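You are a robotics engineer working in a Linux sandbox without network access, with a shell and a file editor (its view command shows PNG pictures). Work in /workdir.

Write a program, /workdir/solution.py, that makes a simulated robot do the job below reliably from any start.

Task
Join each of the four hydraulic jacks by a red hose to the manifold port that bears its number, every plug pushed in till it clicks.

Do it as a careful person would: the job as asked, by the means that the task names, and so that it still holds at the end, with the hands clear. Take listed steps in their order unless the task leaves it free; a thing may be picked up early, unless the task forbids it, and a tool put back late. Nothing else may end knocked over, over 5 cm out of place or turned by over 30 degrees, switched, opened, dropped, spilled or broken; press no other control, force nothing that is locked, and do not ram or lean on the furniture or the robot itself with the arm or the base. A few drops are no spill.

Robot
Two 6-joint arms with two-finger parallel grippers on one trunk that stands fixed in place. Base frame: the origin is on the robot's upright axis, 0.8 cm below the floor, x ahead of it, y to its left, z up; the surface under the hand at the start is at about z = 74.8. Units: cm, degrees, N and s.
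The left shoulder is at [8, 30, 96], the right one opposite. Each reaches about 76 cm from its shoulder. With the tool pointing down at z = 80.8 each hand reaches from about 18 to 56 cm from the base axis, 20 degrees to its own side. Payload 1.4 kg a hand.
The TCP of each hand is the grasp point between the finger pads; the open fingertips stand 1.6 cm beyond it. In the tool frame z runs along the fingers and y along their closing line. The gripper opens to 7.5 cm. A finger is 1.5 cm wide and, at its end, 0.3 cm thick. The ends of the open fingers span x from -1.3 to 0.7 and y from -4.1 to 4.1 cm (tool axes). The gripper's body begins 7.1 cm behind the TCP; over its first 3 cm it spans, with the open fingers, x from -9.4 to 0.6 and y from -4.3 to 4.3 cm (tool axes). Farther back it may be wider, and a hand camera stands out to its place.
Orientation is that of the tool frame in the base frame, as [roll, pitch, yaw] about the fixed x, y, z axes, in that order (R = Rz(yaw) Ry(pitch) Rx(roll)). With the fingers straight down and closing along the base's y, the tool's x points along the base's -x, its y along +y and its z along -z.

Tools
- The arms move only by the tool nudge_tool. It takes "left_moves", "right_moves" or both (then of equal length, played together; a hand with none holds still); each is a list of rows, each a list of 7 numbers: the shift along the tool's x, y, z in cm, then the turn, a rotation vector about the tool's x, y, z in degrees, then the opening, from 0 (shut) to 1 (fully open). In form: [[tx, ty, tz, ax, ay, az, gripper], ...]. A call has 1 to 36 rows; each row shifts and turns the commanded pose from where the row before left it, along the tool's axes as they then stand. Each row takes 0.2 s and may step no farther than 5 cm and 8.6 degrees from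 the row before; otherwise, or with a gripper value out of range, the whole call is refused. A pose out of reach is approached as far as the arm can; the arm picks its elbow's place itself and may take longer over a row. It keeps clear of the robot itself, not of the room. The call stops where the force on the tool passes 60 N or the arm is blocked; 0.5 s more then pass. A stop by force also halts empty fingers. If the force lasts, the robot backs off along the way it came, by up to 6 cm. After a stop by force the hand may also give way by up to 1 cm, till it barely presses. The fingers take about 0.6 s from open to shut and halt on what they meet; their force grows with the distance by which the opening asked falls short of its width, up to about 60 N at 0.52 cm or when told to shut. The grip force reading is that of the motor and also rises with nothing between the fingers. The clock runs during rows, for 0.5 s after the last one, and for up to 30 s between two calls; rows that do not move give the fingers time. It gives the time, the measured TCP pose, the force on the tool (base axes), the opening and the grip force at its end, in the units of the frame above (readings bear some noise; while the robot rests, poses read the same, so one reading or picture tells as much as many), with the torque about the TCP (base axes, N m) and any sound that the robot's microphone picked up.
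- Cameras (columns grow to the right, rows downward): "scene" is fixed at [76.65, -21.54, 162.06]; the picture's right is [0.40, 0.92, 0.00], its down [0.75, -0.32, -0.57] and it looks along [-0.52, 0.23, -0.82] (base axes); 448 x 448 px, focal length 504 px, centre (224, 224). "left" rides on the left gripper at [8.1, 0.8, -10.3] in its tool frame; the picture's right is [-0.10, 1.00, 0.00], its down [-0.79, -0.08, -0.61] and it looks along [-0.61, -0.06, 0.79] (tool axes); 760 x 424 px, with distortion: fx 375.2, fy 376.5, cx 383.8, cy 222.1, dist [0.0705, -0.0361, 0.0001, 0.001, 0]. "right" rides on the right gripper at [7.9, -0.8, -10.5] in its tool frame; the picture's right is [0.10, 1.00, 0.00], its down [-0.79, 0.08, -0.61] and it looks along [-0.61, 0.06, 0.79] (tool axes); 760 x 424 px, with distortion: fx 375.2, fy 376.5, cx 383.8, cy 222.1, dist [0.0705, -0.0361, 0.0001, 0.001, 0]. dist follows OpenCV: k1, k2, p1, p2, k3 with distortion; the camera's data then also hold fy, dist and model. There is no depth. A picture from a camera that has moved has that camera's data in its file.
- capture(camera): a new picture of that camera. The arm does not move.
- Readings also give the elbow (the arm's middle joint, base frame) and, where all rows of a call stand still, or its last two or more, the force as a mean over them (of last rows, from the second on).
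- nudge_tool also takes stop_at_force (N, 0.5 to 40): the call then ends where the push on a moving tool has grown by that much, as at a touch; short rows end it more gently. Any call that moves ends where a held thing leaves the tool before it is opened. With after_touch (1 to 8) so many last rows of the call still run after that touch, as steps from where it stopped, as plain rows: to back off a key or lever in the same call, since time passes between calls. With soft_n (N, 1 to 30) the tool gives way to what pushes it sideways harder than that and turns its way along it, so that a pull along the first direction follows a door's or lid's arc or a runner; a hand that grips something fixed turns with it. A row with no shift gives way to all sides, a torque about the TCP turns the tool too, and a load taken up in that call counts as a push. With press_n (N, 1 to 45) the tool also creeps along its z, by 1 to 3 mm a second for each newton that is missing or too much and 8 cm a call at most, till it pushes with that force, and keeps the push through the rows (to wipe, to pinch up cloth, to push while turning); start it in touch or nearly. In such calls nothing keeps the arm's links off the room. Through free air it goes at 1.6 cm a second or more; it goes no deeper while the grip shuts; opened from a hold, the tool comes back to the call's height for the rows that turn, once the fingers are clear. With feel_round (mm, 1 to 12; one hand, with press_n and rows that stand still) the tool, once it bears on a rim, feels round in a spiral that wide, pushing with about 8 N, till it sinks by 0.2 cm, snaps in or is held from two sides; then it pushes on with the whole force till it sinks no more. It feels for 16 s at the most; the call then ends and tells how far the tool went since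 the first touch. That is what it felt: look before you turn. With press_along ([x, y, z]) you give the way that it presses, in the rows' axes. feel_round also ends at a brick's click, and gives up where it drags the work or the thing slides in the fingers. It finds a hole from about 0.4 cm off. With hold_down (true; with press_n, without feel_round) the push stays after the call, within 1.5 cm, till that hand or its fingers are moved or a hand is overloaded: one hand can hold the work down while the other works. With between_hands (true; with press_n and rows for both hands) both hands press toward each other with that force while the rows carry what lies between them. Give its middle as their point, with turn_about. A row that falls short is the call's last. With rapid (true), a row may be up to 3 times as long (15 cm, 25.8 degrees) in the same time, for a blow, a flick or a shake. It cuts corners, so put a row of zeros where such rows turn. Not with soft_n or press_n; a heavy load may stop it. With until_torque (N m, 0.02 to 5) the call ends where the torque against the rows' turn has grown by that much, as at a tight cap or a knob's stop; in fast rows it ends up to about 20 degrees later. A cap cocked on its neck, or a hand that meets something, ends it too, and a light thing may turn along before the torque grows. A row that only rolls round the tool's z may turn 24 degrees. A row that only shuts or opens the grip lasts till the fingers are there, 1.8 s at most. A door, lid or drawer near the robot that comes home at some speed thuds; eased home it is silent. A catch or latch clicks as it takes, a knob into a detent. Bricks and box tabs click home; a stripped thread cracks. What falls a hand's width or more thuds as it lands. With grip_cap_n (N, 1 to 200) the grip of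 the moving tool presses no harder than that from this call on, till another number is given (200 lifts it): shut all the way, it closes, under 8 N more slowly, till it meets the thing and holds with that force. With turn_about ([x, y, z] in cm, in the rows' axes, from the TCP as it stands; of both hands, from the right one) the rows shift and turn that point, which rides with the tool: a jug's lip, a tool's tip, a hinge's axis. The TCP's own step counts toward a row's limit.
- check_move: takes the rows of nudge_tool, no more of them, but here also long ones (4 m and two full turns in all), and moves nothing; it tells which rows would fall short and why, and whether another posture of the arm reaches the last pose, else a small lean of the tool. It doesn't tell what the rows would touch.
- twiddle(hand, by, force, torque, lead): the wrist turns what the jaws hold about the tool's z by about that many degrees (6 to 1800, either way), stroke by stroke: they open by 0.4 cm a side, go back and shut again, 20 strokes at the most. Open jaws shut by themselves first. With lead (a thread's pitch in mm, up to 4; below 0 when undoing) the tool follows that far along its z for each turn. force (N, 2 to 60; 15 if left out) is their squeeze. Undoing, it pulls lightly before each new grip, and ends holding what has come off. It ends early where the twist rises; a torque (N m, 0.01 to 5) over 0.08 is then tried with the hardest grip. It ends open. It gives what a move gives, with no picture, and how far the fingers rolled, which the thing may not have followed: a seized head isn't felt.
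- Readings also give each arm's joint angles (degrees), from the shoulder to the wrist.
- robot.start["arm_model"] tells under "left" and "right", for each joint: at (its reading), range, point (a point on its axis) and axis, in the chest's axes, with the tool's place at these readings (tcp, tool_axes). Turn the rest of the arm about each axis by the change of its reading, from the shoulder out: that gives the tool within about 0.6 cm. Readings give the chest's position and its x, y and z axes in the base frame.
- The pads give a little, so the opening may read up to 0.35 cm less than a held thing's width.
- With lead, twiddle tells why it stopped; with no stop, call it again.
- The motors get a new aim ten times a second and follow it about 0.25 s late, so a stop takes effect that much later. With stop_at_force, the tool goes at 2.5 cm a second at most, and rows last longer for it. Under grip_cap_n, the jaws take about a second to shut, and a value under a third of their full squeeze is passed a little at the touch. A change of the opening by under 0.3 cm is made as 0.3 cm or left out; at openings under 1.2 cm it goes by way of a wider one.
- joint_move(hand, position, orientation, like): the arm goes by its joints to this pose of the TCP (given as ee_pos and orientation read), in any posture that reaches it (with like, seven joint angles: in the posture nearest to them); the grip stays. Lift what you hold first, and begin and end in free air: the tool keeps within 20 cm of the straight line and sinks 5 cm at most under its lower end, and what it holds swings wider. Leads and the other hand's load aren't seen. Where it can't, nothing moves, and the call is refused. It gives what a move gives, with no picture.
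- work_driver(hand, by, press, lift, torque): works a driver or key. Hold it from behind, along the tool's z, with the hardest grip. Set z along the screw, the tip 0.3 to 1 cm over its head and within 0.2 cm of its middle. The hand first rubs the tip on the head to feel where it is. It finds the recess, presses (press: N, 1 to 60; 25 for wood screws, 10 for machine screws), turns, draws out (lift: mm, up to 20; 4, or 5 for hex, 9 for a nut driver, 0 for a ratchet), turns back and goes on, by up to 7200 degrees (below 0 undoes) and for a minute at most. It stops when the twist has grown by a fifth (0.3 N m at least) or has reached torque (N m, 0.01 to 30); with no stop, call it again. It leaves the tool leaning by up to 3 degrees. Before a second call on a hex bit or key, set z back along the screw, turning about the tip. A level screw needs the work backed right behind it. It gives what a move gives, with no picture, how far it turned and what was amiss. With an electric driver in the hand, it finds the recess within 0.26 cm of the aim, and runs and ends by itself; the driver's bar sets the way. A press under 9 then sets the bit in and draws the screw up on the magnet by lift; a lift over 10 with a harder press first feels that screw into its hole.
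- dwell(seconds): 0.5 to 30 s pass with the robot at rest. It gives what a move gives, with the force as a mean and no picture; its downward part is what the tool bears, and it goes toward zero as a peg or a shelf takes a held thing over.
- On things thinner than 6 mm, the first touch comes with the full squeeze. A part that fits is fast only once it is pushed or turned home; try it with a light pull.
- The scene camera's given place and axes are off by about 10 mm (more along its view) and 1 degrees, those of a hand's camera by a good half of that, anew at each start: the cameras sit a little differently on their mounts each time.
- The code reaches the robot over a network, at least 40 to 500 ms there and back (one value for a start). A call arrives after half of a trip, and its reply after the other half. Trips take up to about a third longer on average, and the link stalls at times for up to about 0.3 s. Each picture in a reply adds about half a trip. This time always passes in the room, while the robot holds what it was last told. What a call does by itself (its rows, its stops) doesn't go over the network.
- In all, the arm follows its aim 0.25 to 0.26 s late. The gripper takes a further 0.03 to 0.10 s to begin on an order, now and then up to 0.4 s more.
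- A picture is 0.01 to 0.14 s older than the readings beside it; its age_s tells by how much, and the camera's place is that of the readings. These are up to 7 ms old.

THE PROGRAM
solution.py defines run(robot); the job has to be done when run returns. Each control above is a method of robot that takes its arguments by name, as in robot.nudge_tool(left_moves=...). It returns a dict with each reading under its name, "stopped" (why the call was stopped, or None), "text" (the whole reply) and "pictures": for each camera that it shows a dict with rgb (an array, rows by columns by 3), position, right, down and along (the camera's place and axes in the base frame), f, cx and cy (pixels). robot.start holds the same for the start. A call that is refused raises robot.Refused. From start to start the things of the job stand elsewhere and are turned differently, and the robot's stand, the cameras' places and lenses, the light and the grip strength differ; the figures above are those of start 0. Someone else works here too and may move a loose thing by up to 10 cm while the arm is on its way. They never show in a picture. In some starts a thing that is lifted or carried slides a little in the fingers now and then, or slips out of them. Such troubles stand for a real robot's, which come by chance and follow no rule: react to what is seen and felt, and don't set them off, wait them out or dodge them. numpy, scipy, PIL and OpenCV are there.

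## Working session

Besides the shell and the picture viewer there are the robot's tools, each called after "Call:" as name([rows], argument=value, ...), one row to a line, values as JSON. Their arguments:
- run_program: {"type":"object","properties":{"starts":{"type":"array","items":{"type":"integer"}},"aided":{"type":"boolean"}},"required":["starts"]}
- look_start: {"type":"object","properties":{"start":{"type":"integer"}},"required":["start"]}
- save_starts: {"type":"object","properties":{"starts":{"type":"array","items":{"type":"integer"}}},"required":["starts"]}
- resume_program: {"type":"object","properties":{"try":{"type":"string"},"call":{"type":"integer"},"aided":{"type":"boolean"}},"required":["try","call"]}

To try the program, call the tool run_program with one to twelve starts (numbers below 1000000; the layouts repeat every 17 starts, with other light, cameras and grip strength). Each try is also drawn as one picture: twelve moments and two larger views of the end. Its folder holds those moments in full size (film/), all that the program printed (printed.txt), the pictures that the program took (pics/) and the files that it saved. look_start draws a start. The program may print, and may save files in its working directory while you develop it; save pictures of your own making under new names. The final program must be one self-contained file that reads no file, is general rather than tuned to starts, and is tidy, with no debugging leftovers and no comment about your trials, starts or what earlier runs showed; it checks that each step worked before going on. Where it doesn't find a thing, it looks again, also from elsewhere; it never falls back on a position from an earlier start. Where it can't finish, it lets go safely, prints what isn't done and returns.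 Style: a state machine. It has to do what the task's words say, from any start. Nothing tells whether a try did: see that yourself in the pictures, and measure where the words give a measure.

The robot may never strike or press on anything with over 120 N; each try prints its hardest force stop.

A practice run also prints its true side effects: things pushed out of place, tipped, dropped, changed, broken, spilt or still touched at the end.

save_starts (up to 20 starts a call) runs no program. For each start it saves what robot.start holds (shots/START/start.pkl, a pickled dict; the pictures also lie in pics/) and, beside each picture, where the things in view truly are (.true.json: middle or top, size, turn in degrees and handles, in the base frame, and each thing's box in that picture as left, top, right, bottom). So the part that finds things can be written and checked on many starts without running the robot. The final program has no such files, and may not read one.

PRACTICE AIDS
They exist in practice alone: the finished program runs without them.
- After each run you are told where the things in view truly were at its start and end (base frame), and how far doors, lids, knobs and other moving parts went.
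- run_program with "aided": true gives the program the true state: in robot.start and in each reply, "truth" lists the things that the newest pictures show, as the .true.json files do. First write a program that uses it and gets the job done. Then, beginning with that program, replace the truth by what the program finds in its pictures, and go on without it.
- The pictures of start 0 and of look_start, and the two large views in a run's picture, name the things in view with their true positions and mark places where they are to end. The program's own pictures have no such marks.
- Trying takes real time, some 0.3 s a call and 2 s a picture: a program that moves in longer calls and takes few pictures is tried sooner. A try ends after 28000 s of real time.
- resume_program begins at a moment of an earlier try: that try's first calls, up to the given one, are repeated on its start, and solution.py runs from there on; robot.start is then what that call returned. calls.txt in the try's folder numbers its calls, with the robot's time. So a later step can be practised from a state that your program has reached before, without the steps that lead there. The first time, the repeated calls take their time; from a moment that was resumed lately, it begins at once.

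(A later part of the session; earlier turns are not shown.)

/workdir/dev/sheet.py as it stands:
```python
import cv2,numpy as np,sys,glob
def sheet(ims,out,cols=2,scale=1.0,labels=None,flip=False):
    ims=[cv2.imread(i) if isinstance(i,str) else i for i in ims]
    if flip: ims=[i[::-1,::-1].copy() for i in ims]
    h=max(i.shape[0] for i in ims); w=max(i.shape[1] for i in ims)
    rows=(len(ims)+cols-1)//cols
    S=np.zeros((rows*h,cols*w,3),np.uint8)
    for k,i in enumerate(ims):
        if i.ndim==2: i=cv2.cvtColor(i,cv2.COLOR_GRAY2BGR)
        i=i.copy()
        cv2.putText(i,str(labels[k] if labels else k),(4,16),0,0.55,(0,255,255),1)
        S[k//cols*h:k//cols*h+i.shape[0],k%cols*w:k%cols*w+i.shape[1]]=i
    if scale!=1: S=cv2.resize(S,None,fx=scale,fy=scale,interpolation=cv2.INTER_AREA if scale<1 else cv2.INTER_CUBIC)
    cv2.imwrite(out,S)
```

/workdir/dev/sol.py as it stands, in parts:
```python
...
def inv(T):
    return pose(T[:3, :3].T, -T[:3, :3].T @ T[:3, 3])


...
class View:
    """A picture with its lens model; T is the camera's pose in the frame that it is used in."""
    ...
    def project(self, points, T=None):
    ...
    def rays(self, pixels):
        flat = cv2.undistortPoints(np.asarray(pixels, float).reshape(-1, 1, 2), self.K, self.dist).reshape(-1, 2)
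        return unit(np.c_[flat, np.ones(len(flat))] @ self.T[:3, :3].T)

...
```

Call:
run_program(starts=[0,2,3,11,12], aided=true)

```text
start 0: the program ran to its end; ended at 70 s after 60 calls; force stops 0; side effects: none; picture: runs/004_start0/film.png
truly, at the start (base frame, cm): red hydraulic hose middle [30.1, 24.3, 75.4]; hose plug middle [42.0, 24.1, 75.8], turned -74.0 degrees; hose plug middle [40.6, 29.7, 75.8], turned -80.0 degrees; red hydraulic hose middle [34.3, 7.8, 75.4]; hose plug middle [45.2, 3.1, 75.8], turned -99.0 degrees; hose plug middle [46.2, 10.1, 75.8], turned -93.0 degrees; red hydraulic hose middle [28.7, -2.9, 75.5]; hose plug middle [39.4, -0.5, 76.0], turned 112.0 degrees; hose plug middle [39.9, -3.7, 75.8], turned 78.0 degrees; red hydraulic hose middle [29.6, -12.9, 75.9]; hose plug middle [40.6, -13.9, 76.0], turned -105.0 degrees; hose plug middle [38.7, -21.2, 75.8], turned -132.0 degrees; top plate middle [40.5, 41.0, 75.9], turned -88.0 degrees; gear wheel middle [24.8, 46.0, 75.5], turned -68.0 degrees; candle holder middle [33.5, 56.3, 76.0], turned -88.0 degrees
truly, at the end (base frame, cm): red hydraulic hose middle [30.1, 24.3, 75.4]; hose plug middle [42.0, 24.1, 75.8], turned -74.0 degrees; hose plug middle [40.6, 29.7, 75.8], turned -80.0 degrees; red hydraulic hose middle [34.3, 7.8, 75.4]; hose plug middle [45.2, 3.1, 75.8], turned -99.0 degrees; hose plug middle [46.2, 10.1, 75.8], turned -93.0 degrees; red hydraulic hose middle [28.7, -2.9, 75.5]; hose plug middle [39.4, -0.5, 76.0], turned 112.0 degrees; hose plug middle [39.9, -3.7, 75.8], turned 78.0 degrees; red hydraulic hose middle [29.6, -12.9, 75.9]; hose plug middle [40.6, -13.9, 76.0], turned -105.0 degrees; hose plug middle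 [38.7, -21.2, 75.8], turned -132.0 degrees; filter candle middle [30.8, 53.4, 82.0], turned -88.0 degrees; gear wheel middle [24.8, 46.0, 75.5], turned -68.0 degrees; filter candle middle [36.4, 53.6, 82.0], turned -88.0 degrees; top plate middle [40.5, 41.0, 75.9], turned -88.0 degrees
12 [-48.69   0.92 -79.55   0.03  -0.02  -2.87   0.     0.08   0.08   0.18   2.48  -0.45   0.    -0.     0.    -0.07   0.08   0.1    0.     0.     0.     0.01   0.1   -0.02]
0 10 [ 0.   -0.43  0.21  0.82  2.44 -0.27] [-0.08  0.12  0.03 -0.18  0.14  0.  ]
1 8 [-0.   -0.85  0.37  1.33  1.98 -0.47] [ 0.08  0.05 -0.07 -0.31 -0.27 -0.08]
2 11 [-0.02 -0.19  0.83  0.37  1.76 -0.8 ] [-0.14 -0.1   0.01  0.1  -0.08 -0.06]
3 5 [-0.03 -0.29  0.86  0.51  1.65 -1.02] [-0.04  0.    0.01  0.15  0.    0.01]
4 7 [-0.02 -0.38  0.81  0.77  1.89 -0.69] [ 0.14 -0.01 -0.03  0.08 -0.06  0.16]
5 4 [-0.02 -0.13  0.75  0.61  1.85 -0.87] [-0.05 -0.1   0.02  0.15 -0.09  0.04]
6 5 [-0.02 -0.1   0.72  0.66  1.8  -0.94] [-0.02  0.1   0.04  0.07 -0.03 -0.02]
7 9 [-0.02 -0.08  0.67  0.84  1.82 -0.87] [ 0.13  0.09 -0.08  0.22 -0.11  0.03]
8 4 [-0.02 -0.06  0.72  0.86  1.83 -0.78] [ 0.05  0.06  0.    0.03 -0.16 -0.01]
9 7 [-0.02 -0.01  0.71  0.87  1.83 -0.76] [-0.03  0.03 -0.03  0.18  0.01  0.05]
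10 9 [-0.02  0.07  0.62  1.04  1.84 -0.71] [ 0.08 -0.04 -0.06  0.05 -0.17  0.08]
11 8 [-0.02  0.06  0.63  1.05  1.79 -0.77] [-0.    0.13  0.03 -0.02  0.01  0.12]
14 [-51.71  -0.74 -80.02   0.01  -0.04   0.59   0.01  -0.78  -0.79  -2.55   1.04   0.04  -0.    -0.03   0.02  -0.15   0.02   0.02   0.    -0.03  -0.03  -0.1    0.04   0.  ]
0 10 [ 0.02 -0.87 -0.93 -2.56  0.8  -1.08] [-0.02  0.04 -0.07 -0.26  0.05  0.07]
1 6 [ 0.01 -0.55 -0.99 -2.58  0.19 -1.5 ] [-0.01 -0.12 -0.13 -0.21 -0.27  0.04]
2 12 [-0.05  0.04 -0.69 -3.16 -0.07 -1.96] [-0.1  -0.03  0.06  0.28 -0.12 -0.03]
3 6 [-0.03  0.29 -0.65 -3.35 -0.09 -1.98] [-0.05  0.1   0.13  0.22  0.01  0.06]
4 7 [-0.04  0.38 -0.58 -3.4  -0.17 -2.02] [-0.03  0.02  0.05  0.07 -0.1  -0.15]
5 5 [-0.03  0.36 -0.48 -3.42 -0.2  -2.08] [ 0.02  0.01  0.04  0.15 -0.08  0.02]
6 6 [-0.03  0.4  -0.45 -3.45 -0.23 -2.07] [-0.03  0.04  0.07  0.16 -0.07 -0.02]
7 9 [-0.02  0.37 -0.34 -3.49 -0.21 -2.09] [ 0.1  -0.04  0.06  0.21 -0.03 -0.05]
8 6 [-0.03  0.26 -0.14 -3.52 -0.15 -1.96] [ 0.13  0.05 -0.01  0.1   0.06 -0.06]
9 9 [-0.03  0.31 -0.13 -3.55 -0.16 -1.94] [-0.05  0.02  0.05  0.12 -0.11 -0.08]
10 10 [-0.03  0.36 -0.09 -3.54 -0.14 -1.92] [-0.03  0.03 -0.03 -0.02 -0.1  -0.15]
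11 9 [-0.01  0.29 -0.03 -3.53 -0.2  -1.98] [-0.03  0.17  0.02 -0.09  0.02  0.09]

start 2: the program ran to its end; ended at 73 s after 60 calls; force stops 0; side effects: none; picture: runs/004_start2/film.png
truly, at the start (base frame, cm): red hydraulic hose middle [35.3, 20.1, 74.7]; hose plug middle [46.4, 16.1, 75.2], turned -95.0 degrees; hose plug middle [47.0, 22.1, 75.2], turned -95.0 degrees; red hydraulic hose middle [30.8, -5.3, 74.7]; hose plug middle [42.7, -4.9, 75.2], turned -73.0 degrees; hose plug middle [40.9, 0.8, 75.2], turned -73.0 degrees; red hydraulic hose middle [30.8, -14.6, 74.7]; hose plug middle [43.1, -10.5, 75.2], turned -86.0 degrees; hose plug middle [40.7, -22.7, 75.2], turned -115.0 degrees; red hydraulic hose middle [31.7, -29.2, 74.7]; hose plug middle [42.4, -34.4, 75.2], turned -128.0 degrees; hose plug middle [40.0, -36.9, 75.2], turned -117.0 degrees; filter candle middle [39.1, 48.6, 81.3], turned -97.0 degrees; gear wheel middle [32.1, 42.2, 74.9], turned -77.0 degrees; filter candle middle [44.7, 47.9, 81.3], turned -97.0 degrees; top plate middle [46.9, 34.9, 75.3], turned -97.0 degrees
truly, at the end (base frame, cm): red hydraulic hose middle [35.3, 20.1, 74.7]; hose plug middle [46.4, 16.1, 75.2], turned -95.0 degrees; hose plug middle [47.0, 22.1, 75.2], turned -95.0 degrees; red hydraulic hose middle [30.8, -5.3, 74.7]; hose plug middle [42.7, -4.9, 75.2], turned -73.0 degrees; hose plug middle [40.9, 0.8, 75.2], turned -73.0 degrees; red hydraulic hose middle [30.8, -14.6, 74.7]; hose plug middle [43.1, -10.5, 75.2], turned -86.0 degrees; hose plug middle [40.7, -22.7, 75.2], turned -115.0 degrees; red hydraulic hose middle [31.7, -29.2, 74.7]; hose plug middle [42.4, -34.4, 75.2], turned -128.0 degrees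; hose plug middle [40.0, -36.9, 75.2], turned -117.0 degrees; filter candle middle [39.1, 48.6, 81.3], turned -97.0 degrees; gear wheel middle [32.1, 42.2, 74.9], turned -77.0 degrees; filter candle middle [44.7, 47.9, 81.3], turned -97.0 degrees; filter candle middle [39.8, 54.2, 81.3], turned -97.0 degrees
11 [-50.58  -0.18 -78.9    0.03  -0.02   6.28  -0.01  -0.01   0.03   0.5    1.6   -0.19   0.     0.03  -0.03  -0.04   0.07   0.07  -0.    -0.     0.     0.02   0.06  -0.01]
0 10 [-0.01 -0.15  0.12  0.97  1.63  0.05] [-0.06  0.05 -0.   -0.08  0.28  0.02]
1 6 [-0.01 -0.    0.09  1.    1.26 -0.24] [ 0.   -0.09 -0.1  -0.14 -0.19  0.  ]
2 13 [-0.03  0.48  0.22  0.61  1.01 -0.62] [-0.1  -0.02  0.03  0.07 -0.2  -0.11]
3 9 [-0.03  0.67  0.16  0.64  0.87 -0.77] [-0.04  0.11  0.08  0.08 -0.19 -0.19]
4 7 [-0.04  0.76  0.25  0.66  0.73 -0.74] [-0.08 -0.01  0.05  0.08 -0.18  0.03]
5 5 [-0.04  0.67  0.36  0.66  0.71 -0.6 ] [ 0.06 -0.01 -0.03 -0.01 -0.22  0.08]
6 8 [-0.04  0.73  0.36  0.63  0.69 -0.62] [-0.05  0.07  0.08  0.05 -0.06 -0.15]
7 11 [-0.05  0.76  0.28  0.82  0.75 -0.52] [ 0.2   0.08 -0.07  0.21 -0.07  0.05]
8 7 [-0.06  0.68  0.48  0.83  0.79 -0.29] [ 0.14  0.03 -0.05  0.06 -0.16  0.07]
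9 9 [-0.07  0.75  0.44  0.86  0.8  -0.27] [-0.02  0.05 -0.04  0.11 -0.02  0.01]
10 9 [-0.07  0.79  0.43  0.89  0.83 -0.22] [-0.01 -0.07 -0.06  0.04 -0.04  0.03]
11 9 [-0.06  0.72  0.52  0.9   0.75 -0.32] [-0.01  0.18  0.01 -0.08 -0.01  0.11]
16 [-51.51   0.66 -79.03  -0.    -0.04   6.27   0.02  -0.63  -0.59  -1.32   1.31  -0.17   0.     0.02  -0.02  -0.11  -0.01  -0.02   0.    -0.03  -0.02  -0.05   0.05  -0.01]
0 10 [ 0.04 -0.88 -0.6  -0.97  1.52  0.87] [-0.08  0.03 -0.04 -0.24  0.13  0.02]
1 8 [ 0.05  0.17 -0.83 -1.46  0.81  0.9 ] [-0.06 -0.13 -0.12 -0.22 -0.29 -0.02]
2 13 [ 0.05  0.49 -0.5  -1.93  0.55  0.63] [-0.1  -0.06  0.01  0.11 -0.2   0.02]
3 8 [ 0.04  0.58 -0.26 -2.15  0.39  0.53] [-0.12  0.03  0.09  0.16 -0.19 -0.01]
4 8 [ 0.04  0.64 -0.08 -2.29  0.24  0.48] [-0.07 -0.01  0.06  0.07 -0.14 -0.08]
5 5 [ 0.04  0.45  0.21 -2.33  0.18  0.58] [ 0.04  0.04 -0.02  0.06 -0.21  0.27]
6 7 [ 0.04  0.49  0.24 -2.39  0.19  0.64] [-0.    0.01  0.07  0.09 -0.07 -0.02]
7 10 [ 0.03  0.49  0.28 -2.35  0.23  0.69] [ 0.09  0.02 -0.02  0.17 -0.08  0.08]
8 7 [ 0.03  0.59  0.26 -2.3   0.27  0.86] [ 0.03  0.06 -0.05  0.05 -0.17 -0.04]
9 9 [ 0.02  0.62  0.27 -2.3   0.29  0.87] [ 0.05 -0.01 -0.03  0.22 -0.04  0.08]
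10 7 [ 0.02  0.64  0.32 -2.35  0.24  0.86] [-0.04 -0.   -0.03 -0.05 -0.08 -0.19]
11 9 [ 0.03  0.57  0.4  -2.43  0.19  0.82] [-0.09  0.16  0.01 -0.2  -0.04  0.15]

start 3: the program ran to its end; ended at 76 s after 60 calls; force stops 0; side effects: none; picture: runs/004_start3/film.png
truly, at the start (base frame, cm): red hydraulic hose middle [27.9, 25.1, 75.5]; hose plug middle [38.6, 19.9, 75.9], turned -102.0 degrees; hose plug middle [39.8, 25.8, 75.9], turned -102.0 degrees; red hydraulic hose middle [28.4, 4.1, 75.5]; hose plug middle [34.2, -6.2, 75.9], turned -135.0 degrees; hose plug middle [38.7, -2.1, 75.9], turned -136.0 degrees; red hydraulic hose middle [36.9, -14.4, 75.5]; hose plug middle [49.1, -11.5, 75.9], turned -99.0 degrees; hose plug middle [47.2, -20.9, 75.9], turned -93.0 degrees; red hydraulic hose middle [37.7, -31.9, 75.5]; hose plug middle [48.5, -27.1, 75.9], turned -81.0 degrees; hose plug middle [49.5, -33.0, 75.9], turned -81.0 degrees; top plate middle [39.1, 36.9, 76.1], turned -83.0 degrees; gear wheel middle [23.0, 40.3, 75.7], turned -63.0 degrees; candle holder middle [30.7, 51.4, 76.2], turned -83.0 degrees
truly, at the end (base frame, cm): red hydraulic hose middle [27.9, 25.1, 75.5]; hose plug middle [38.6, 19.9, 75.9], turned -102.0 degrees; hose plug middle [39.8, 25.8, 75.9], turned -102.0 degrees; red hydraulic hose middle [28.4, 4.1, 75.5]; hose plug middle [34.2, -6.2, 75.9], turned -135.0 degrees; hose plug middle [38.7, -2.1, 75.9], turned -136.0 degrees; red hydraulic hose middle [36.9, -14.4, 75.5]; hose plug middle [49.1, -11.5, 75.9], turned -99.0 degrees; hose plug middle [47.2, -20.9, 75.9], turned -93.0 degrees; red hydraulic hose middle [37.7, -31.9, 75.5]; hose plug middle [48.5, -27.1, 75.9],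 turned -81.0 degrees; hose plug middle [49.5, -33.0, 75.9], turned -81.0 degrees; filter candle middle [28.3, 48.3, 82.1], turned -83.0 degrees; filter candle middle [33.8, 49.0, 82.1], turned -83.0 degrees; gear wheel middle [23.0, 40.3, 75.7], turned -63.0 degrees; filter candle middle [27.5, 53.8, 82.1], turned -83.0 degrees
15 [-52.54   8.17 -79.71  -0.02  -0.02  -6.85   0.04  -0.35  -0.28  -0.9    0.61  -0.42   0.02  -0.02   0.    -0.07  -0.01   0.01   0.    -0.01  -0.01  -0.04   0.02  -0.02]
0 10 [ 0.04 -0.46 -0.24 -0.71  0.78 -0.23] [-0.03  0.01 -0.04 -0.08  0.29  0.01]
1 7 [ 0.05  0.08 -0.32 -1.16  0.64  0.03] [-0.06 -0.12 -0.07 -0.07  0.01 -0.07]
2 11 [ 0.05  0.1  -0.17 -1.19  0.61  0.26] [ 0.08  0.02  0.04  0.09 -0.25 -0.08]
3 8 [ 0.05  0.28 -0.45 -0.97  0.46  0.1 ] [-0.06  0.21  0.1   0.09 -0.16  0.07]
4 8 [ 0.04  0.42 -0.2  -1.18  0.26  0.02] [-0.12  0.03  0.09  0.08 -0.11 -0.03]
5 5 [ 0.04  0.27 -0.02 -1.22  0.24 -0.03] [ 0.07 -0.01 -0.    0.01 -0.21  0.12]
6 10 [ 0.04  0.29 -0.05 -1.18  0.19 -0.06] [-0.01  0.13  0.03  0.03 -0.07  0.1 ]
7 11 [ 0.04  0.3  -0.13 -1.03  0.23 -0.06] [ 0.15  0.06 -0.02  0.2  -0.09  0.13]
8 7 [ 0.04  0.32 -0.05 -1.02  0.25  0.08] [ 0.07  0.   -0.04  0.1  -0.11  0.  ]
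9 9 [ 0.04  0.37 -0.06 -1.01  0.24  0.11] [-0.03  0.03 -0.01  0.14 -0.12  0.01]
10 8 [ 0.04  0.4  -0.03 -1.06  0.27  0.11] [-0.08  0.01 -0.   -0.    0.03 -0.07]
11 9 [ 0.04  0.3   0.12 -1.12  0.29  0.02] [ 0.    0.16 -0.03 -0.24  0.01  0.06]
14 [-52.41   5.87 -79.66  -0.01  -0.02  -1.8    0.    -0.17  -0.2   -0.67   0.82   0.16   0.02  -0.01   0.    -0.06  -0.02  -0.01   0.    -0.01  -0.01  -0.03   0.03   0.01]
0 9 [ 0.05 -0.46 -0.3  -0.79  0.31 -2.45] [ 0.05 -0.01 -0.07 -0.24 -0.36  0.02]
1 8 [ 0.   -0.05 -0.3  -0.74 -0.26 -3.99] [-0.04 -0.12 -0.05  0.13 -0.31  0.09]
2 12 [-0.12  0.65 -0.26 -1.27 -0.48 -4.48] [-0.17 -0.02  0.03  0.19  0.01 -0.01]
3 6 [-0.15  0.68 -0.32 -1.23 -0.56 -4.75] [-0.12  0.07  0.06  0.1   0.13 -0.04]
4 7 [-0.14  0.75 -0.26 -1.27 -0.54 -4.75] [-0.04  0.01  0.06  0.15 -0.01 -0.02]
5 5 [-0.12  0.84 -0.26 -1.34 -0.57 -4.86] [-0.03 -0.05  0.02  0.14  0.   -0.01]
6 6 [-0.12  0.85 -0.27 -1.31 -0.58 -4.88] [ 0.01  0.05  0.02  0.03  0.03 -0.08]
7 10 [-0.11  0.86 -0.26 -1.29 -0.56 -4.88] [0.01 0.02 0.03 0.13 0.06 0.02]
8 6 [-0.12  0.85 -0.16 -1.31 -0.51 -4.79] [ 0.05  0.03  0.    0.09 -0.02  0.05]
9 8 [-0.12  0.86 -0.18 -1.27 -0.49 -4.79] [ 0.06  0.05 -0.01  0.12  0.01 -0.02]
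10 8 [-0.12  0.91 -0.23 -1.18 -0.39 -4.75] [ 0.08  0.03  0.04  0.12 -0.06 -0.05]
11 9 [-0.12  0.87 -0.18 -1.13 -0.34 -4.74] [-0.05  0.08 -0.01 -0.1   0.21  0.04]

start 11: the program ran to its end; ended at 80 s after 60 calls; force stops 0; side effects: none; picture: runs/004_start11/film.png
truly, at the start (base frame, cm): red hydraulic hose middle [28.6, 17.9, 75.4]; hose plug middle [40.5, 17.6, 75.8], turned -77.0 degrees; hose plug middle [39.1, 23.5, 75.8], turned -77.0 degrees; red hydraulic hose middle [27.6, 0.4, 75.4]; hose plug middle [39.1, 3.6, 75.8], turned -60.0 degrees; hose plug middle [36.0, 8.7, 75.8], turned -60.0 degrees; red hydraulic hose middle [37.0, -9.3, 75.4]; hose plug middle [46.6, -0.4, 75.8], turned -69.0 degrees; hose plug middle [49.4, -13.3, 75.8], turned -86.0 degrees; red hydraulic hose middle [26.8, -29.6, 75.4]; hose plug middle [36.5, -22.8, 75.8], turned -70.0 degrees; hose plug middle [38.6, -28.5, 75.8], turned -70.0 degrees; top plate middle [36.9, 37.7, 76.0], turned -80.0 degrees; filter candle middle [25.6, 48.6, 82.0], turned -80.0 degrees; gear wheel middle [20.7, 40.4, 75.6], turned -60.0 degrees; candle holder middle [27.8, 51.8, 76.1], turned -80.0 degrees
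truly, at the end (base frame, cm): red hydraulic hose middle [28.6, 17.9, 75.4]; hose plug middle [40.5, 17.6, 75.8], turned -77.0 degrees; hose plug middle [39.1, 23.5, 75.8], turned -77.0 degrees; red hydraulic hose middle [27.6, 0.4, 75.4]; hose plug middle [39.1, 3.6, 75.8], turned -60.0 degrees; hose plug middle [36.0, 8.7, 75.8], turned -60.0 degrees; red hydraulic hose middle [37.0, -9.3, 75.4]; hose plug middle [46.6, -0.4, 75.8], turned -69.0 degrees; hose plug middle [49.4, -13.3, 75.8], turned -86.0 degrees; red hydraulic hose middle [26.8, -29.6, 75.4]; hose plug middle [36.5, -22.8, 75.8], turned -70.0 degrees; hose plug middle [38.6, -28.5, 75.8], turned -70.0 degrees; filter candle middle [25.6, 48.6, 82.0], turned -80.0 degrees; filter candle middle [31.1, 49.5, 82.0], turned -80.0 degrees; gear wheel middle [20.7, 40.4, 75.6], turned -60.0 degrees; top plate middle [36.9, 37.7, 76.0], turned -80.0 degrees
12 [-50.37   9.92 -79.92  -0.03  -0.   -11.68   0.05  -0.21  -0.15  -0.68  -0.34  -0.43   0.02  -0.03   0.01  -0.02  -0.05  -0.01   0.    -0.01  -0.01  -0.03  -0.01  -0.02]
0 9 [ 0.05 -0.28 -0.18 -0.7  -0.56 -1.73] [-0.03  0.14  0.04 -0.11 -0.01  0.02]
1 8 [ 0.05 -0.06 -0.27 -0.85 -0.75 -2.2 ] [ 0.03 -0.1  -0.09 -0.08 -0.07 -0.03]
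2 13 [-0.    0.43 -0.06 -1.44 -0.96 -2.4 ] [-0.04 -0.04  0.01 -0.02 -0.12 -0.23]
3 8 [-0.02  0.26 -0.13 -1.14 -1.15 -2.7 ] [-0.07  0.07  0.02  0.09 -0.04  0.08]
4 7 [ 0.03  0.11 -0.1  -1.09 -1.09 -2.66] [ 0.1  -0.09 -0.07 -0.03 -0.03  0.01]
5 5 [ 0.04  0.11 -0.07 -1.13 -1.11 -2.7 ] [-0.03 -0.05 -0.02  0.01  0.02  0.16]
6 6 [ 0.03  0.19 -0.12 -1.13 -1.16 -2.75] [-0.11  0.06  0.08  0.07 -0.16 -0.02]
7 11 [ 0.04  0.24 -0.21 -0.98 -1.19 -2.71] [ 0.09  0.03 -0.1   0.12 -0.14 -0.03]
8 6 [ 0.04  0.33 -0.28 -0.97 -1.19 -2.57] [ 0.01 -0.   -0.09 -0.05 -0.04 -0.07]
9 8 [ 0.05  0.38 -0.26 -0.99 -1.21 -2.54] [-0.08 -0.03 -0.04  0.14 -0.06 -0.03]
10 8 [ 0.05  0.39 -0.31 -0.94 -1.31 -2.55] [ 0.05 -0.04 -0.06 -0.09 -0.11 -0.03]
11 9 [ 0.07  0.41 -0.32 -1.01 -1.44 -2.59] [-0.06  0.13  0.06 -0.04 -0.15  0.15]
0 [-50.    0.  -79.5   0.    0.    0.    0.    0.    0.    0.    0.    0.    0.    0.    0.    0.    0.    0.    0.    0.    0.    0.    0.    0. ]
0 0 [0. 0. 0. 0. 0. 0.] [0. 0. 0. 0. 0. 0.]
1 0 [0. 0. 0. 0. 0. 0.] [0. 0. 0. 0. 0. 0.]
2 0 [0. 0. 0. 0. 0. 0.] [0. 0. 0. 0. 0. 0.]
3 0 [0. 0. 0. 0. 0. 0.] [0. 0. 0. 0. 0. 0.]
4 0 [0. 0. 0. 0. 0. 0.] [0. 0. 0. 0. 0. 0.]
5 0 [0. 0. 0. 0. 0. 0.] [0. 0. 0. 0. 0. 0.]
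6 0 [0. 0. 0. 0. 0. 0.] [0. 0. 0. 0. 0. 0.]
7 0 [0. 0. 0. 0. 0. 0.] [0. 0. 0. 0. 0. 0.]
8 0 [0. 0. 0. 0. 0. 0.] [0. 0. 0. 0. 0. 0.]
9 0 [0. 0. 0. 0. 0. 0.] [0. 0. 0. 0. 0. 0.]
10 0 [0. 0. 0. 0. 0. 0.] [0. 0. 0. 0. 0. 0.]
11 0 [0. 0. 0. 0. 0. 0.] [0. 0. 0. 0. 0. 0.]

start 12: the program ran to its end; ended at 73 s after 60 calls; force stops 0; side effects: none; picture: runs/004_start12/film.png
truly, at the start (base frame, cm): red hydraulic hose middle [27.6, 24.4, 73.6]; hose plug middle [39.5, 24.6, 74.1], turned -74.0 degrees; hose plug middle [37.8, 30.4, 74.1], turned -74.0 degrees; red hydraulic hose middle [25.9, 15.7, 73.6]; hose plug middle [36.7, 10.9, 74.1], turned -99.0 degrees; hose plug middle [37.7, 16.8, 74.1], turned -99.0 degrees; red hydraulic hose middle [34.9, -10.0, 73.6]; hose plug middle [39.5, 0.8, 74.1], turned -40.0 degrees; hose plug middle [44.7, -2.9, 74.1], turned -37.0 degrees; red hydraulic hose middle [29.1, -21.2, 73.6]; hose plug middle [41.3, -18.3, 74.1], turned -93.0 degrees; hose plug middle [39.0, -28.7, 74.1], turned -111.0 degrees
truly, at the end (base frame, cm): red hydraulic hose middle [27.6, 24.4, 73.6]; hose plug middle [39.5, 24.6, 74.1], turned -74.0 degrees; hose plug middle [37.8, 30.4, 74.1], turned -74.0 degrees; red hydraulic hose middle [25.9, 15.7, 73.6]; hose plug middle [36.7, 10.9, 74.1], turned -99.0 degrees; hose plug middle [37.7, 16.8, 74.1], turned -99.0 degrees; red hydraulic hose middle [34.9, -10.0, 73.6]; hose plug middle [39.5, 0.8, 74.1], turned -40.0 degrees; hose plug middle [44.7, -2.9, 74.1], turned -37.0 degrees; red hydraulic hose middle [29.1, -21.2, 73.6]; hose plug middle [41.3, -18.3, 74.1], turned -93.0 degrees; hose plug middle [39.0, -28.7, 74.1], turned -111.0 degrees; filter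 candle middle [28.9, 55.8, 80.3], turned -86.0 degrees; filter candle middle [34.4, 56.2, 80.3], turned -86.0 degrees; gear wheel middle [23.2, 48.2, 73.8], turned -66.0 degrees; top plate middle [39.0, 43.8, 74.2], turned -86.0 degrees
16 [-50.46  -2.1  -78.28   0.02  -0.02  -1.75   0.    -0.35  -0.28   0.06   0.72  -0.09  -0.     0.06  -0.05  -0.04   0.03   0.03   0.    -0.01  -0.01   0.     0.03  -0.  ]
0 10 [ 0.05 -0.44 -0.17  0.4   1.08  2.01] [-0.1  -0.04 -0.03 -0.08  0.23  0.07]
1 6 [ 0.04 -0.16 -0.33  0.4   0.64  2.25] [-0.01 -0.08 -0.14 -0.29 -0.13  0.06]
2 13 [ 0.1   0.47 -0.25  0.05  0.28  2.14] [-0.1  -0.01  0.02  0.04 -0.28 -0.08]
3 9 [ 0.11  0.54 -0.4   0.33  0.09  2.01] [-0.04  0.14  0.07  0.11 -0.26 -0.04]
4 7 [ 0.11  0.67 -0.41  0.32 -0.02  2.  ] [-0.09  0.02  0.03  0.02 -0.07 -0.02]
5 5 [ 0.1   0.43 -0.09  0.28 -0.05  2.04] [ 0.1   0.01 -0.01  0.02 -0.24  0.09]
6 7 [ 0.1   0.46 -0.09  0.28 -0.09  2.05] [ 0.02  0.04  0.04  0.12 -0.13 -0.04]
7 10 [ 0.08  0.44 -0.06  0.37 -0.04  2.1 ] [ 0.15  0.05 -0.02  0.19 -0.1   0.03]
8 7 [0.08 0.38 0.11 0.36 0.01 2.29] [ 0.11  0.05 -0.06  0.05 -0.04 -0.02]
9 10 [0.07 0.42 0.12 0.35 0.02 2.32] [ 0.02  0.   -0.01  0.18 -0.09  0.02]
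10 9 [0.07 0.44 0.14 0.33 0.   2.33] [-0.05 -0.06 -0.06 -0.03 -0.01  0.  ]
11 9 [ 0.04  0.36  0.2   0.31 -0.11  2.2 ] [ 0.    0.16 -0.02 -0.1  -0.09  0.11]
12 [-49.81  -1.07 -77.54  -0.04  -0.02  -3.4   -0.01   0.08   0.22   1.95   1.71  -0.42  -0.01   0.09  -0.08   0.01  -0.1   -0.1   -0.     0.     0.01   0.08   0.07  -0.02]
0 10 [-0.01 -0.11  0.22  2.28  1.91 -0.16] [-0.04  0.02 -0.02 -0.07  0.28 -0.02]
1 6 [-0.    0.13  0.12  2.17  1.85  0.02] [-0.05 -0.03 -0.03 -0.03  0.03  0.07]
2 12 [-0.01  0.54  0.26  1.84  1.64 -0.39] [-0.12  0.01  0.05  0.13 -0.05  0.  ]
3 8 [-0.01  0.62  0.15  2.01  1.5  -0.57] [-0.06  0.14  0.07  0.09 -0.15  0.01]
4 7 [-0.02  0.72  0.02  2.07  1.46 -0.73] [-0.11  0.11  0.07  0.03  0.04 -0.11]
5 5 [-0.02  0.64  0.13  2.08  1.42 -0.61] [ 0.03  0.03 -0.    0.06 -0.17  0.16]
6 7 [-0.02  0.66  0.11  2.11  1.4  -0.61] [ 0.03  0.05  0.02  0.11 -0.03  0.04]
7 10 [-0.02  0.69  0.13  2.14  1.43 -0.58] [ 0.03  0.04  0.03  0.19 -0.04  0.11]
8 6 [-0.03  0.54  0.38  2.15  1.5  -0.4 ] [ 0.14  0.07 -0.02  0.13  0.04  0.08]
9 10 [-0.04  0.58  0.36  2.17  1.52 -0.39] [ 0.04  0.04  0.01  0.19 -0.05  0.08]
10 9 [-0.04  0.61  0.4   2.12  1.66 -0.36] [-0.02  0.02 -0.02  0.03  0.09 -0.12]
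11 9 [-0.04  0.53  0.5   2.07  1.65 -0.44] [ 0.    0.16 -0.03 -0.21 -0.02  0.06]
```

```bash
ls /workdir/runs
```

```text
002_start0
003_start0
004_start0
004_start11
004_start12
004_start2
004_start3
```

```bash
cd /workdir; python3 -c "
import sys; sys.path.insert(0,'dev')
from sheet import *
import pickle
S,L=pickle.load(open('runs/004_start11/log.pkl','rb'))
ims=[l['pic']['rgb'][:,:,::-1] for l in L]
sheet([ims[i] for i in (14,15,16,17,0,2,3,4)],'v/a.png',flip=True)
"
```

```text
(no output)
```

View /workdir/v/a.png

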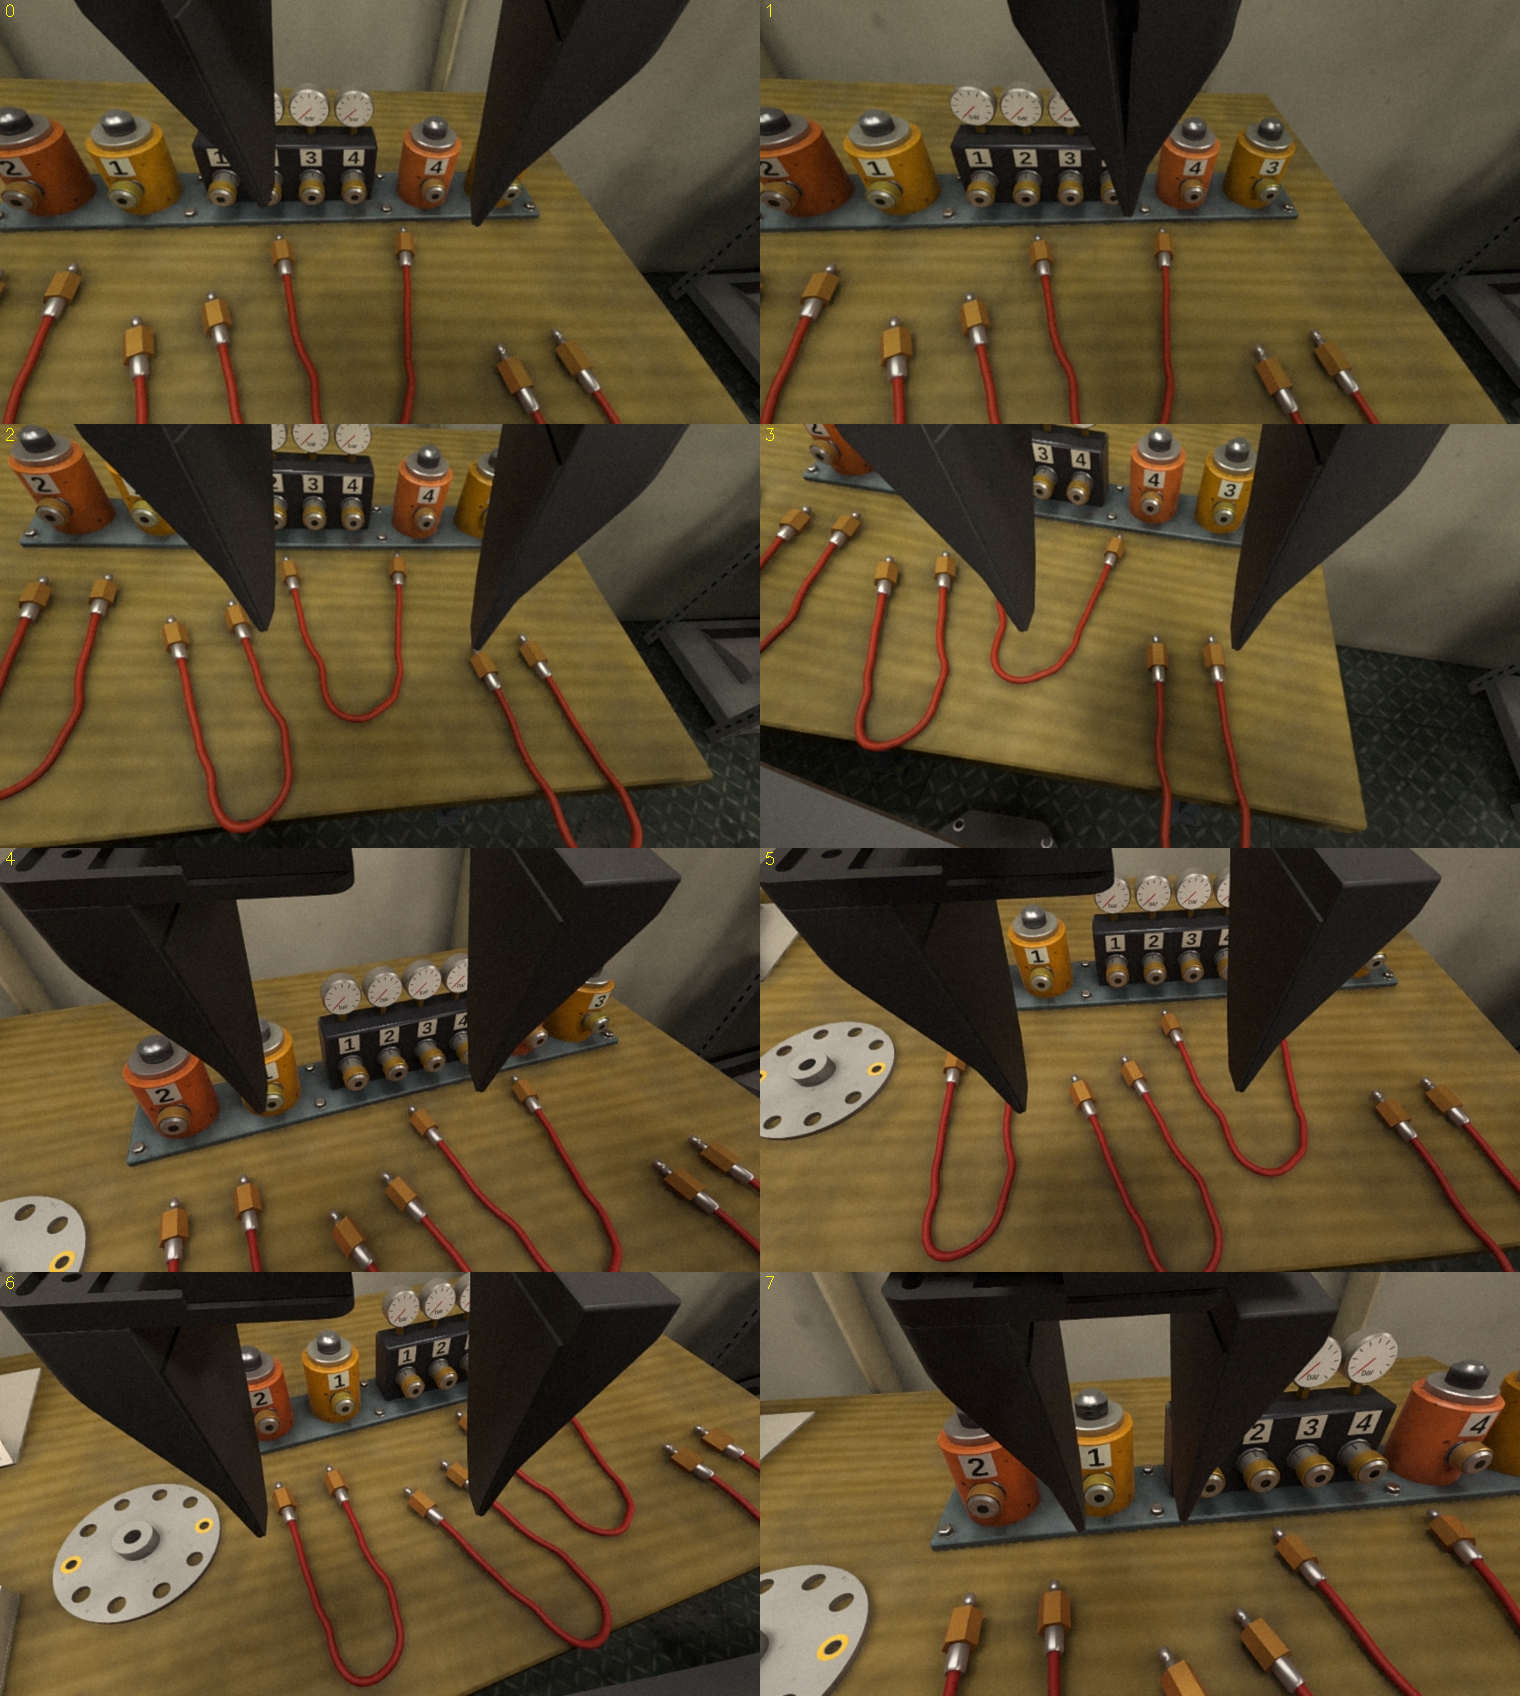

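```bash
cd /workdir; cat > dev/fing0.py <<'EOF'
import sys; sys.path.insert(0,'/workdir/dev')
from sheet import *
from sol import *
import pickle
S,L=pickle.load(open('/workdir/runs/004_start0/log.pkl','rb'))
Rr=[l for l in L if l['side']=='right']
print([(l['tag'],l['r']['right_width']) for l in Rr])
ims=[]
for i in (2,1,4,5):
    im=(255*(Rr[i]['pic']['rgb'][:,:,::-1]/255.)**0.55).astype(np.uint8)
    c=cv2.resize(im[160:424,40:720],None,fx=2.2,fy=2.2,interpolation=cv2.INTER_CUBIC)
    ims.append(c)
sheet([ims[0],ims[2],ims[3]],'/workdir/v/a.png',cols=1)
EOF
python3 dev/fing0.py
```

```text
[('', 7.49), ('closed', 0.0), (0, 7.45), (1, 7.45), (2, 3.42), (3, 2.01), (4, 7.49), (5, 7.49), (6, 3.38), (7, 1.98), (8, 7.49), (9, 7.49), (10, 3.34), (11, 2.05)]
```

View /workdir/v/a.png

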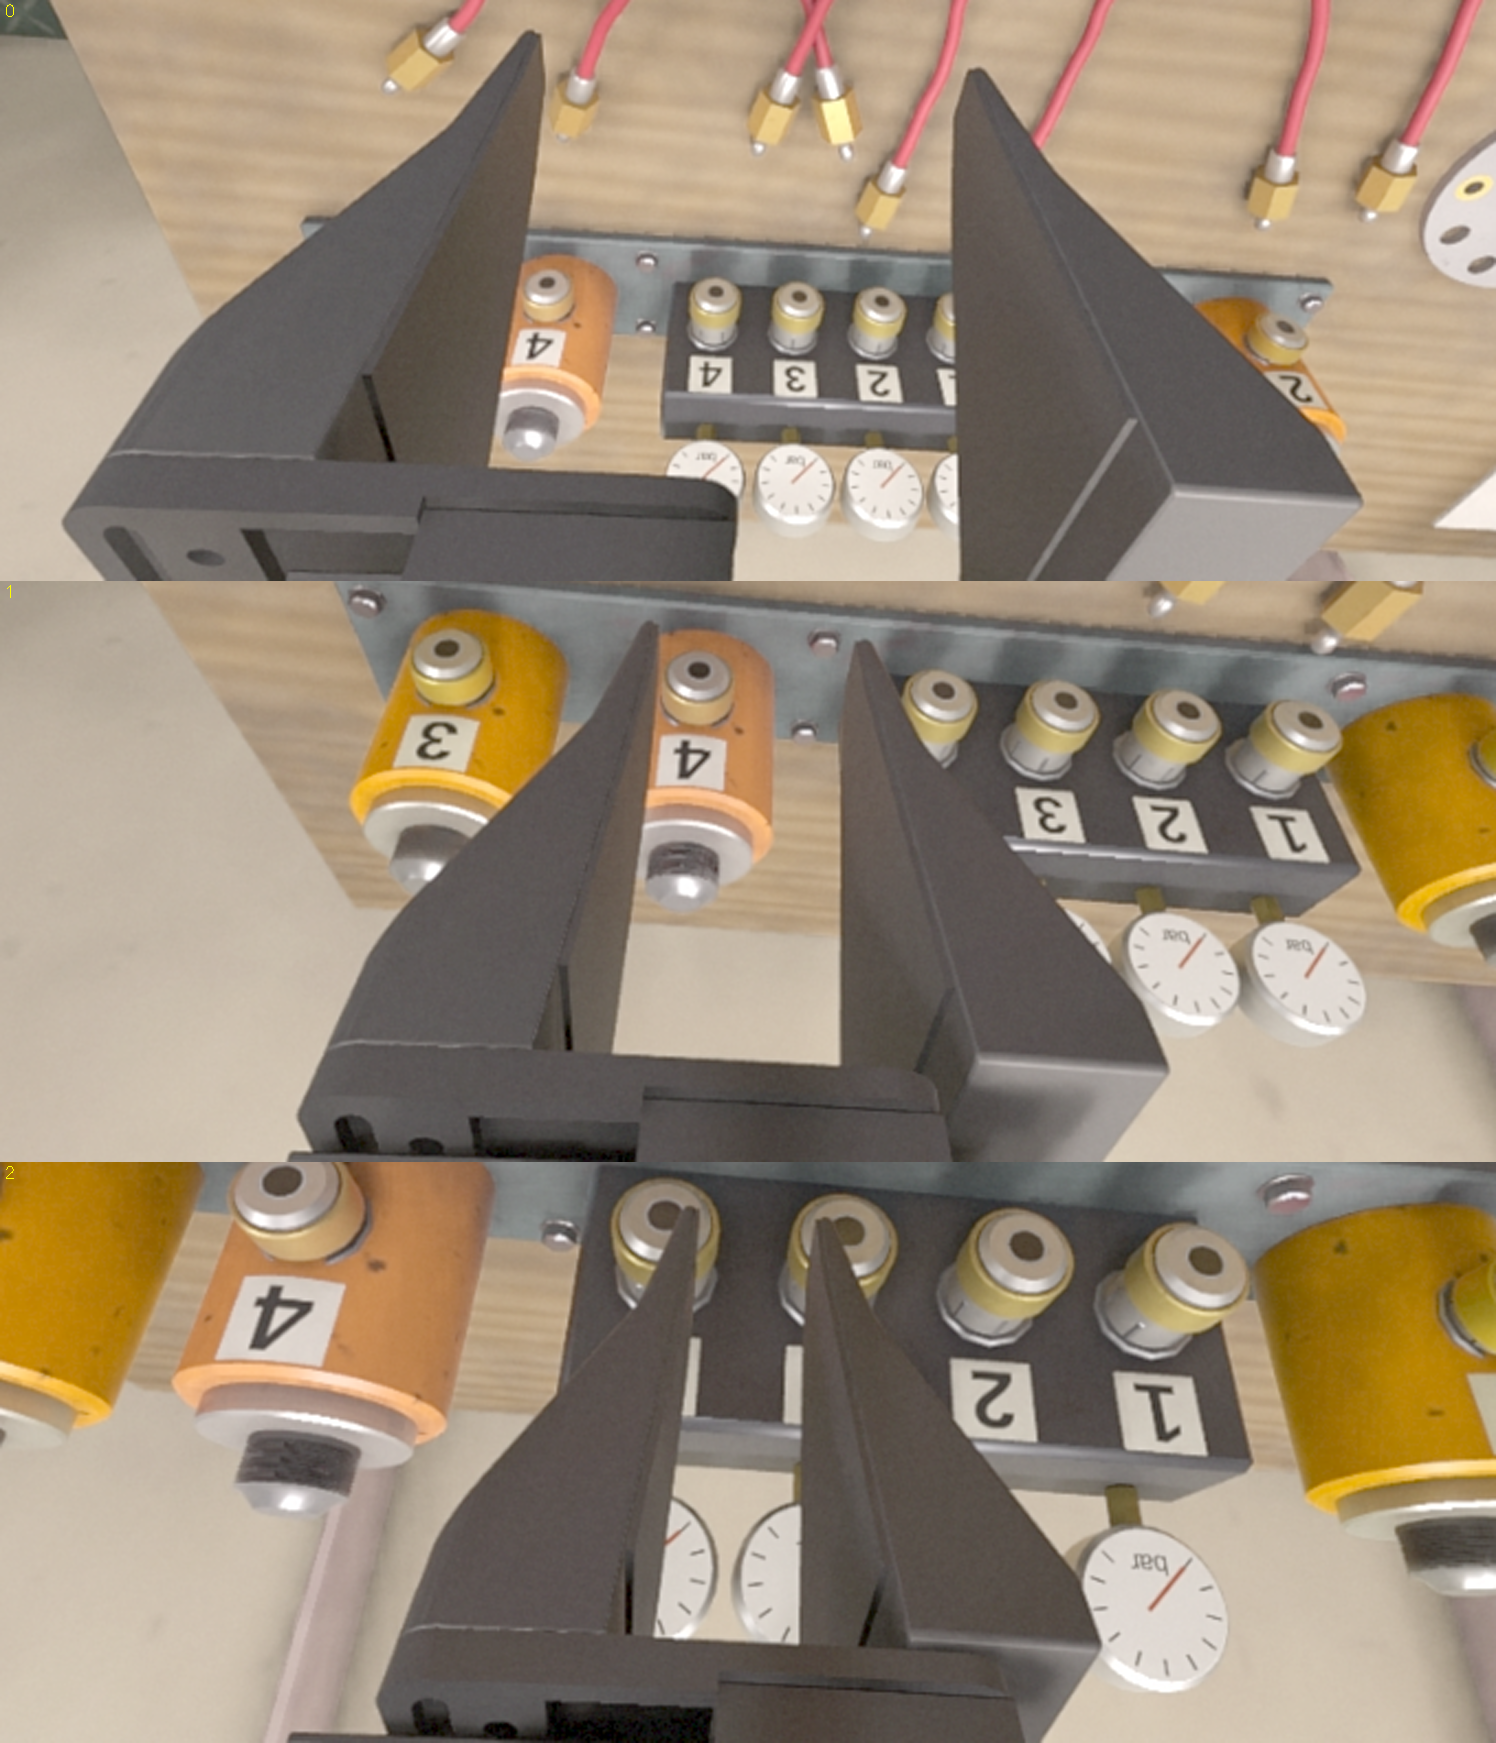

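```bash
cd /workdir; cat > dev/fing1.py <<'EOF'
import sys; sys.path.insert(0,'/workdir/dev')
from sheet import *
from sol import *
import pickle
from scipy.optimize import least_squares
np.set_printoptions(precision=2,suppress=True,linewidth=200)
S,L=pickle.load(open('/workdir/runs/004_start0/log.pkl','rb'))
Rr=[l for l in L if l['side']=='right']
v=View(Rr[2]['pic']); seat=inv(Rr[2]['reading'])@v.given; v.T=seat; print(seat)
W=[7.45,3.42,2.01]
cl={(-1,'tip'):[(533,32),(652,622),(692,1208)],(-1,'knee'):[(447,125),(592,718),(637,1308)],(-1,'c1'):[(205,322),(378,945),(440,1530)],(-1,'c2'):[(110,454),(332,1046),(405,1630)],(-1,'in'):[(313,459),(530,1048),(597,1634)],(-1,'rail'):[(64,522),(298,1115),(377,1700)],(-1,'railend'):[(728,486),(930,1078),(995,1660)],
(1,'tip'):[(974,69),(862,641),(824,1219)],(1,'knee'):[(1055,173),(915,738),(873,1315)],(1,'c1'):[(1322,428),(1140,990),(1075,1568)],(1,'c2'):[(1361,500),(1168,1070),(1100,1645)],(1,'in'):[(1175,491),(980,1058),(908,1640)]}
for (sg,n),c in cl.items():
    uv=np.array([((x+.5)/2.2-.5+40,(y-581*k+.5)/2.2-.5+160) for k,(x,y) in enumerate(c)])
    f=lambda p:(v.project(np.array([[p[0],sg*(p[1]+w/2),p[2]] for w in W]))-uv).ravel()
    r=least_squares(f,[0,0,0]); print(sg,n,r.x,np.abs(r.fun).max())
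# front edge on the inner plane
for sg,k,pts in ((-1,0,[(544,65),(535,160),(490,467)]),(1,0,[(953,120),(956,300),(961,578)]),(1,1,[(841,710),(841,1060)])):
    uv=np.array([((x+.5)/2.2-.5+40,(y-581*k+.5)/2.2-.5+160) for (x,y) in pts]); d=v.rays(uv); print(sg,v.T[:3,3]+d*((sg*W[k]/2-v.T[1,3])/d[:,1])[:,None])
EOF
python3 dev/fing1.py
```

```text
[[  0.1   -0.79  -0.61   7.98]
 [  1.     0.08   0.06  -0.7 ]
 [  0.    -0.61   0.79 -10.42]
 [  0.     0.     0.     1.  ]]
-1 tip [0.36 0.08 1.9 ] 0.4180865552245052
-1 knee [ 0.39  0.69 -0.92] 1.7910370727845475
-1 c1 [-0.74  2.75 -3.97] 10.235122223118935
-1 c2 [ 0.07  2.39 -5.88] 0.7508010907076823
-1 in [ 0.17  0.51 -5.89] 1.3507832469201162
-1 rail [-0.01  2.45 -6.51] 1.295410451026612
-1 railend [ 0.15 -3.5  -5.95] 1.1458153063803707
1 tip [0.22 0.24 2.11] 0.2882418909304647
1 knee [ 0.58  0.68 -1.05] 1.7128436350641891
1 c1 [ 0.47  2.5  -5.01] 1.4554921031088952
1 c2 [ 0.29  2.57 -5.77] 0.5408090931071001
1 in [ 0.34  0.58 -5.85] 1.6013138332895096
-1 [[-0.47 -3.73  2.15]
 [-1.72 -3.73  0.99]
 [-4.63 -3.73 -3.12]]
1 [[-0.64  3.72  1.7 ]
 [-2.5   3.72 -0.93]
 [-4.98  3.72 -4.3 ]]
1 [[-0.95  1.71  1.58]
 [-3.66  1.71 -3.59]]
```

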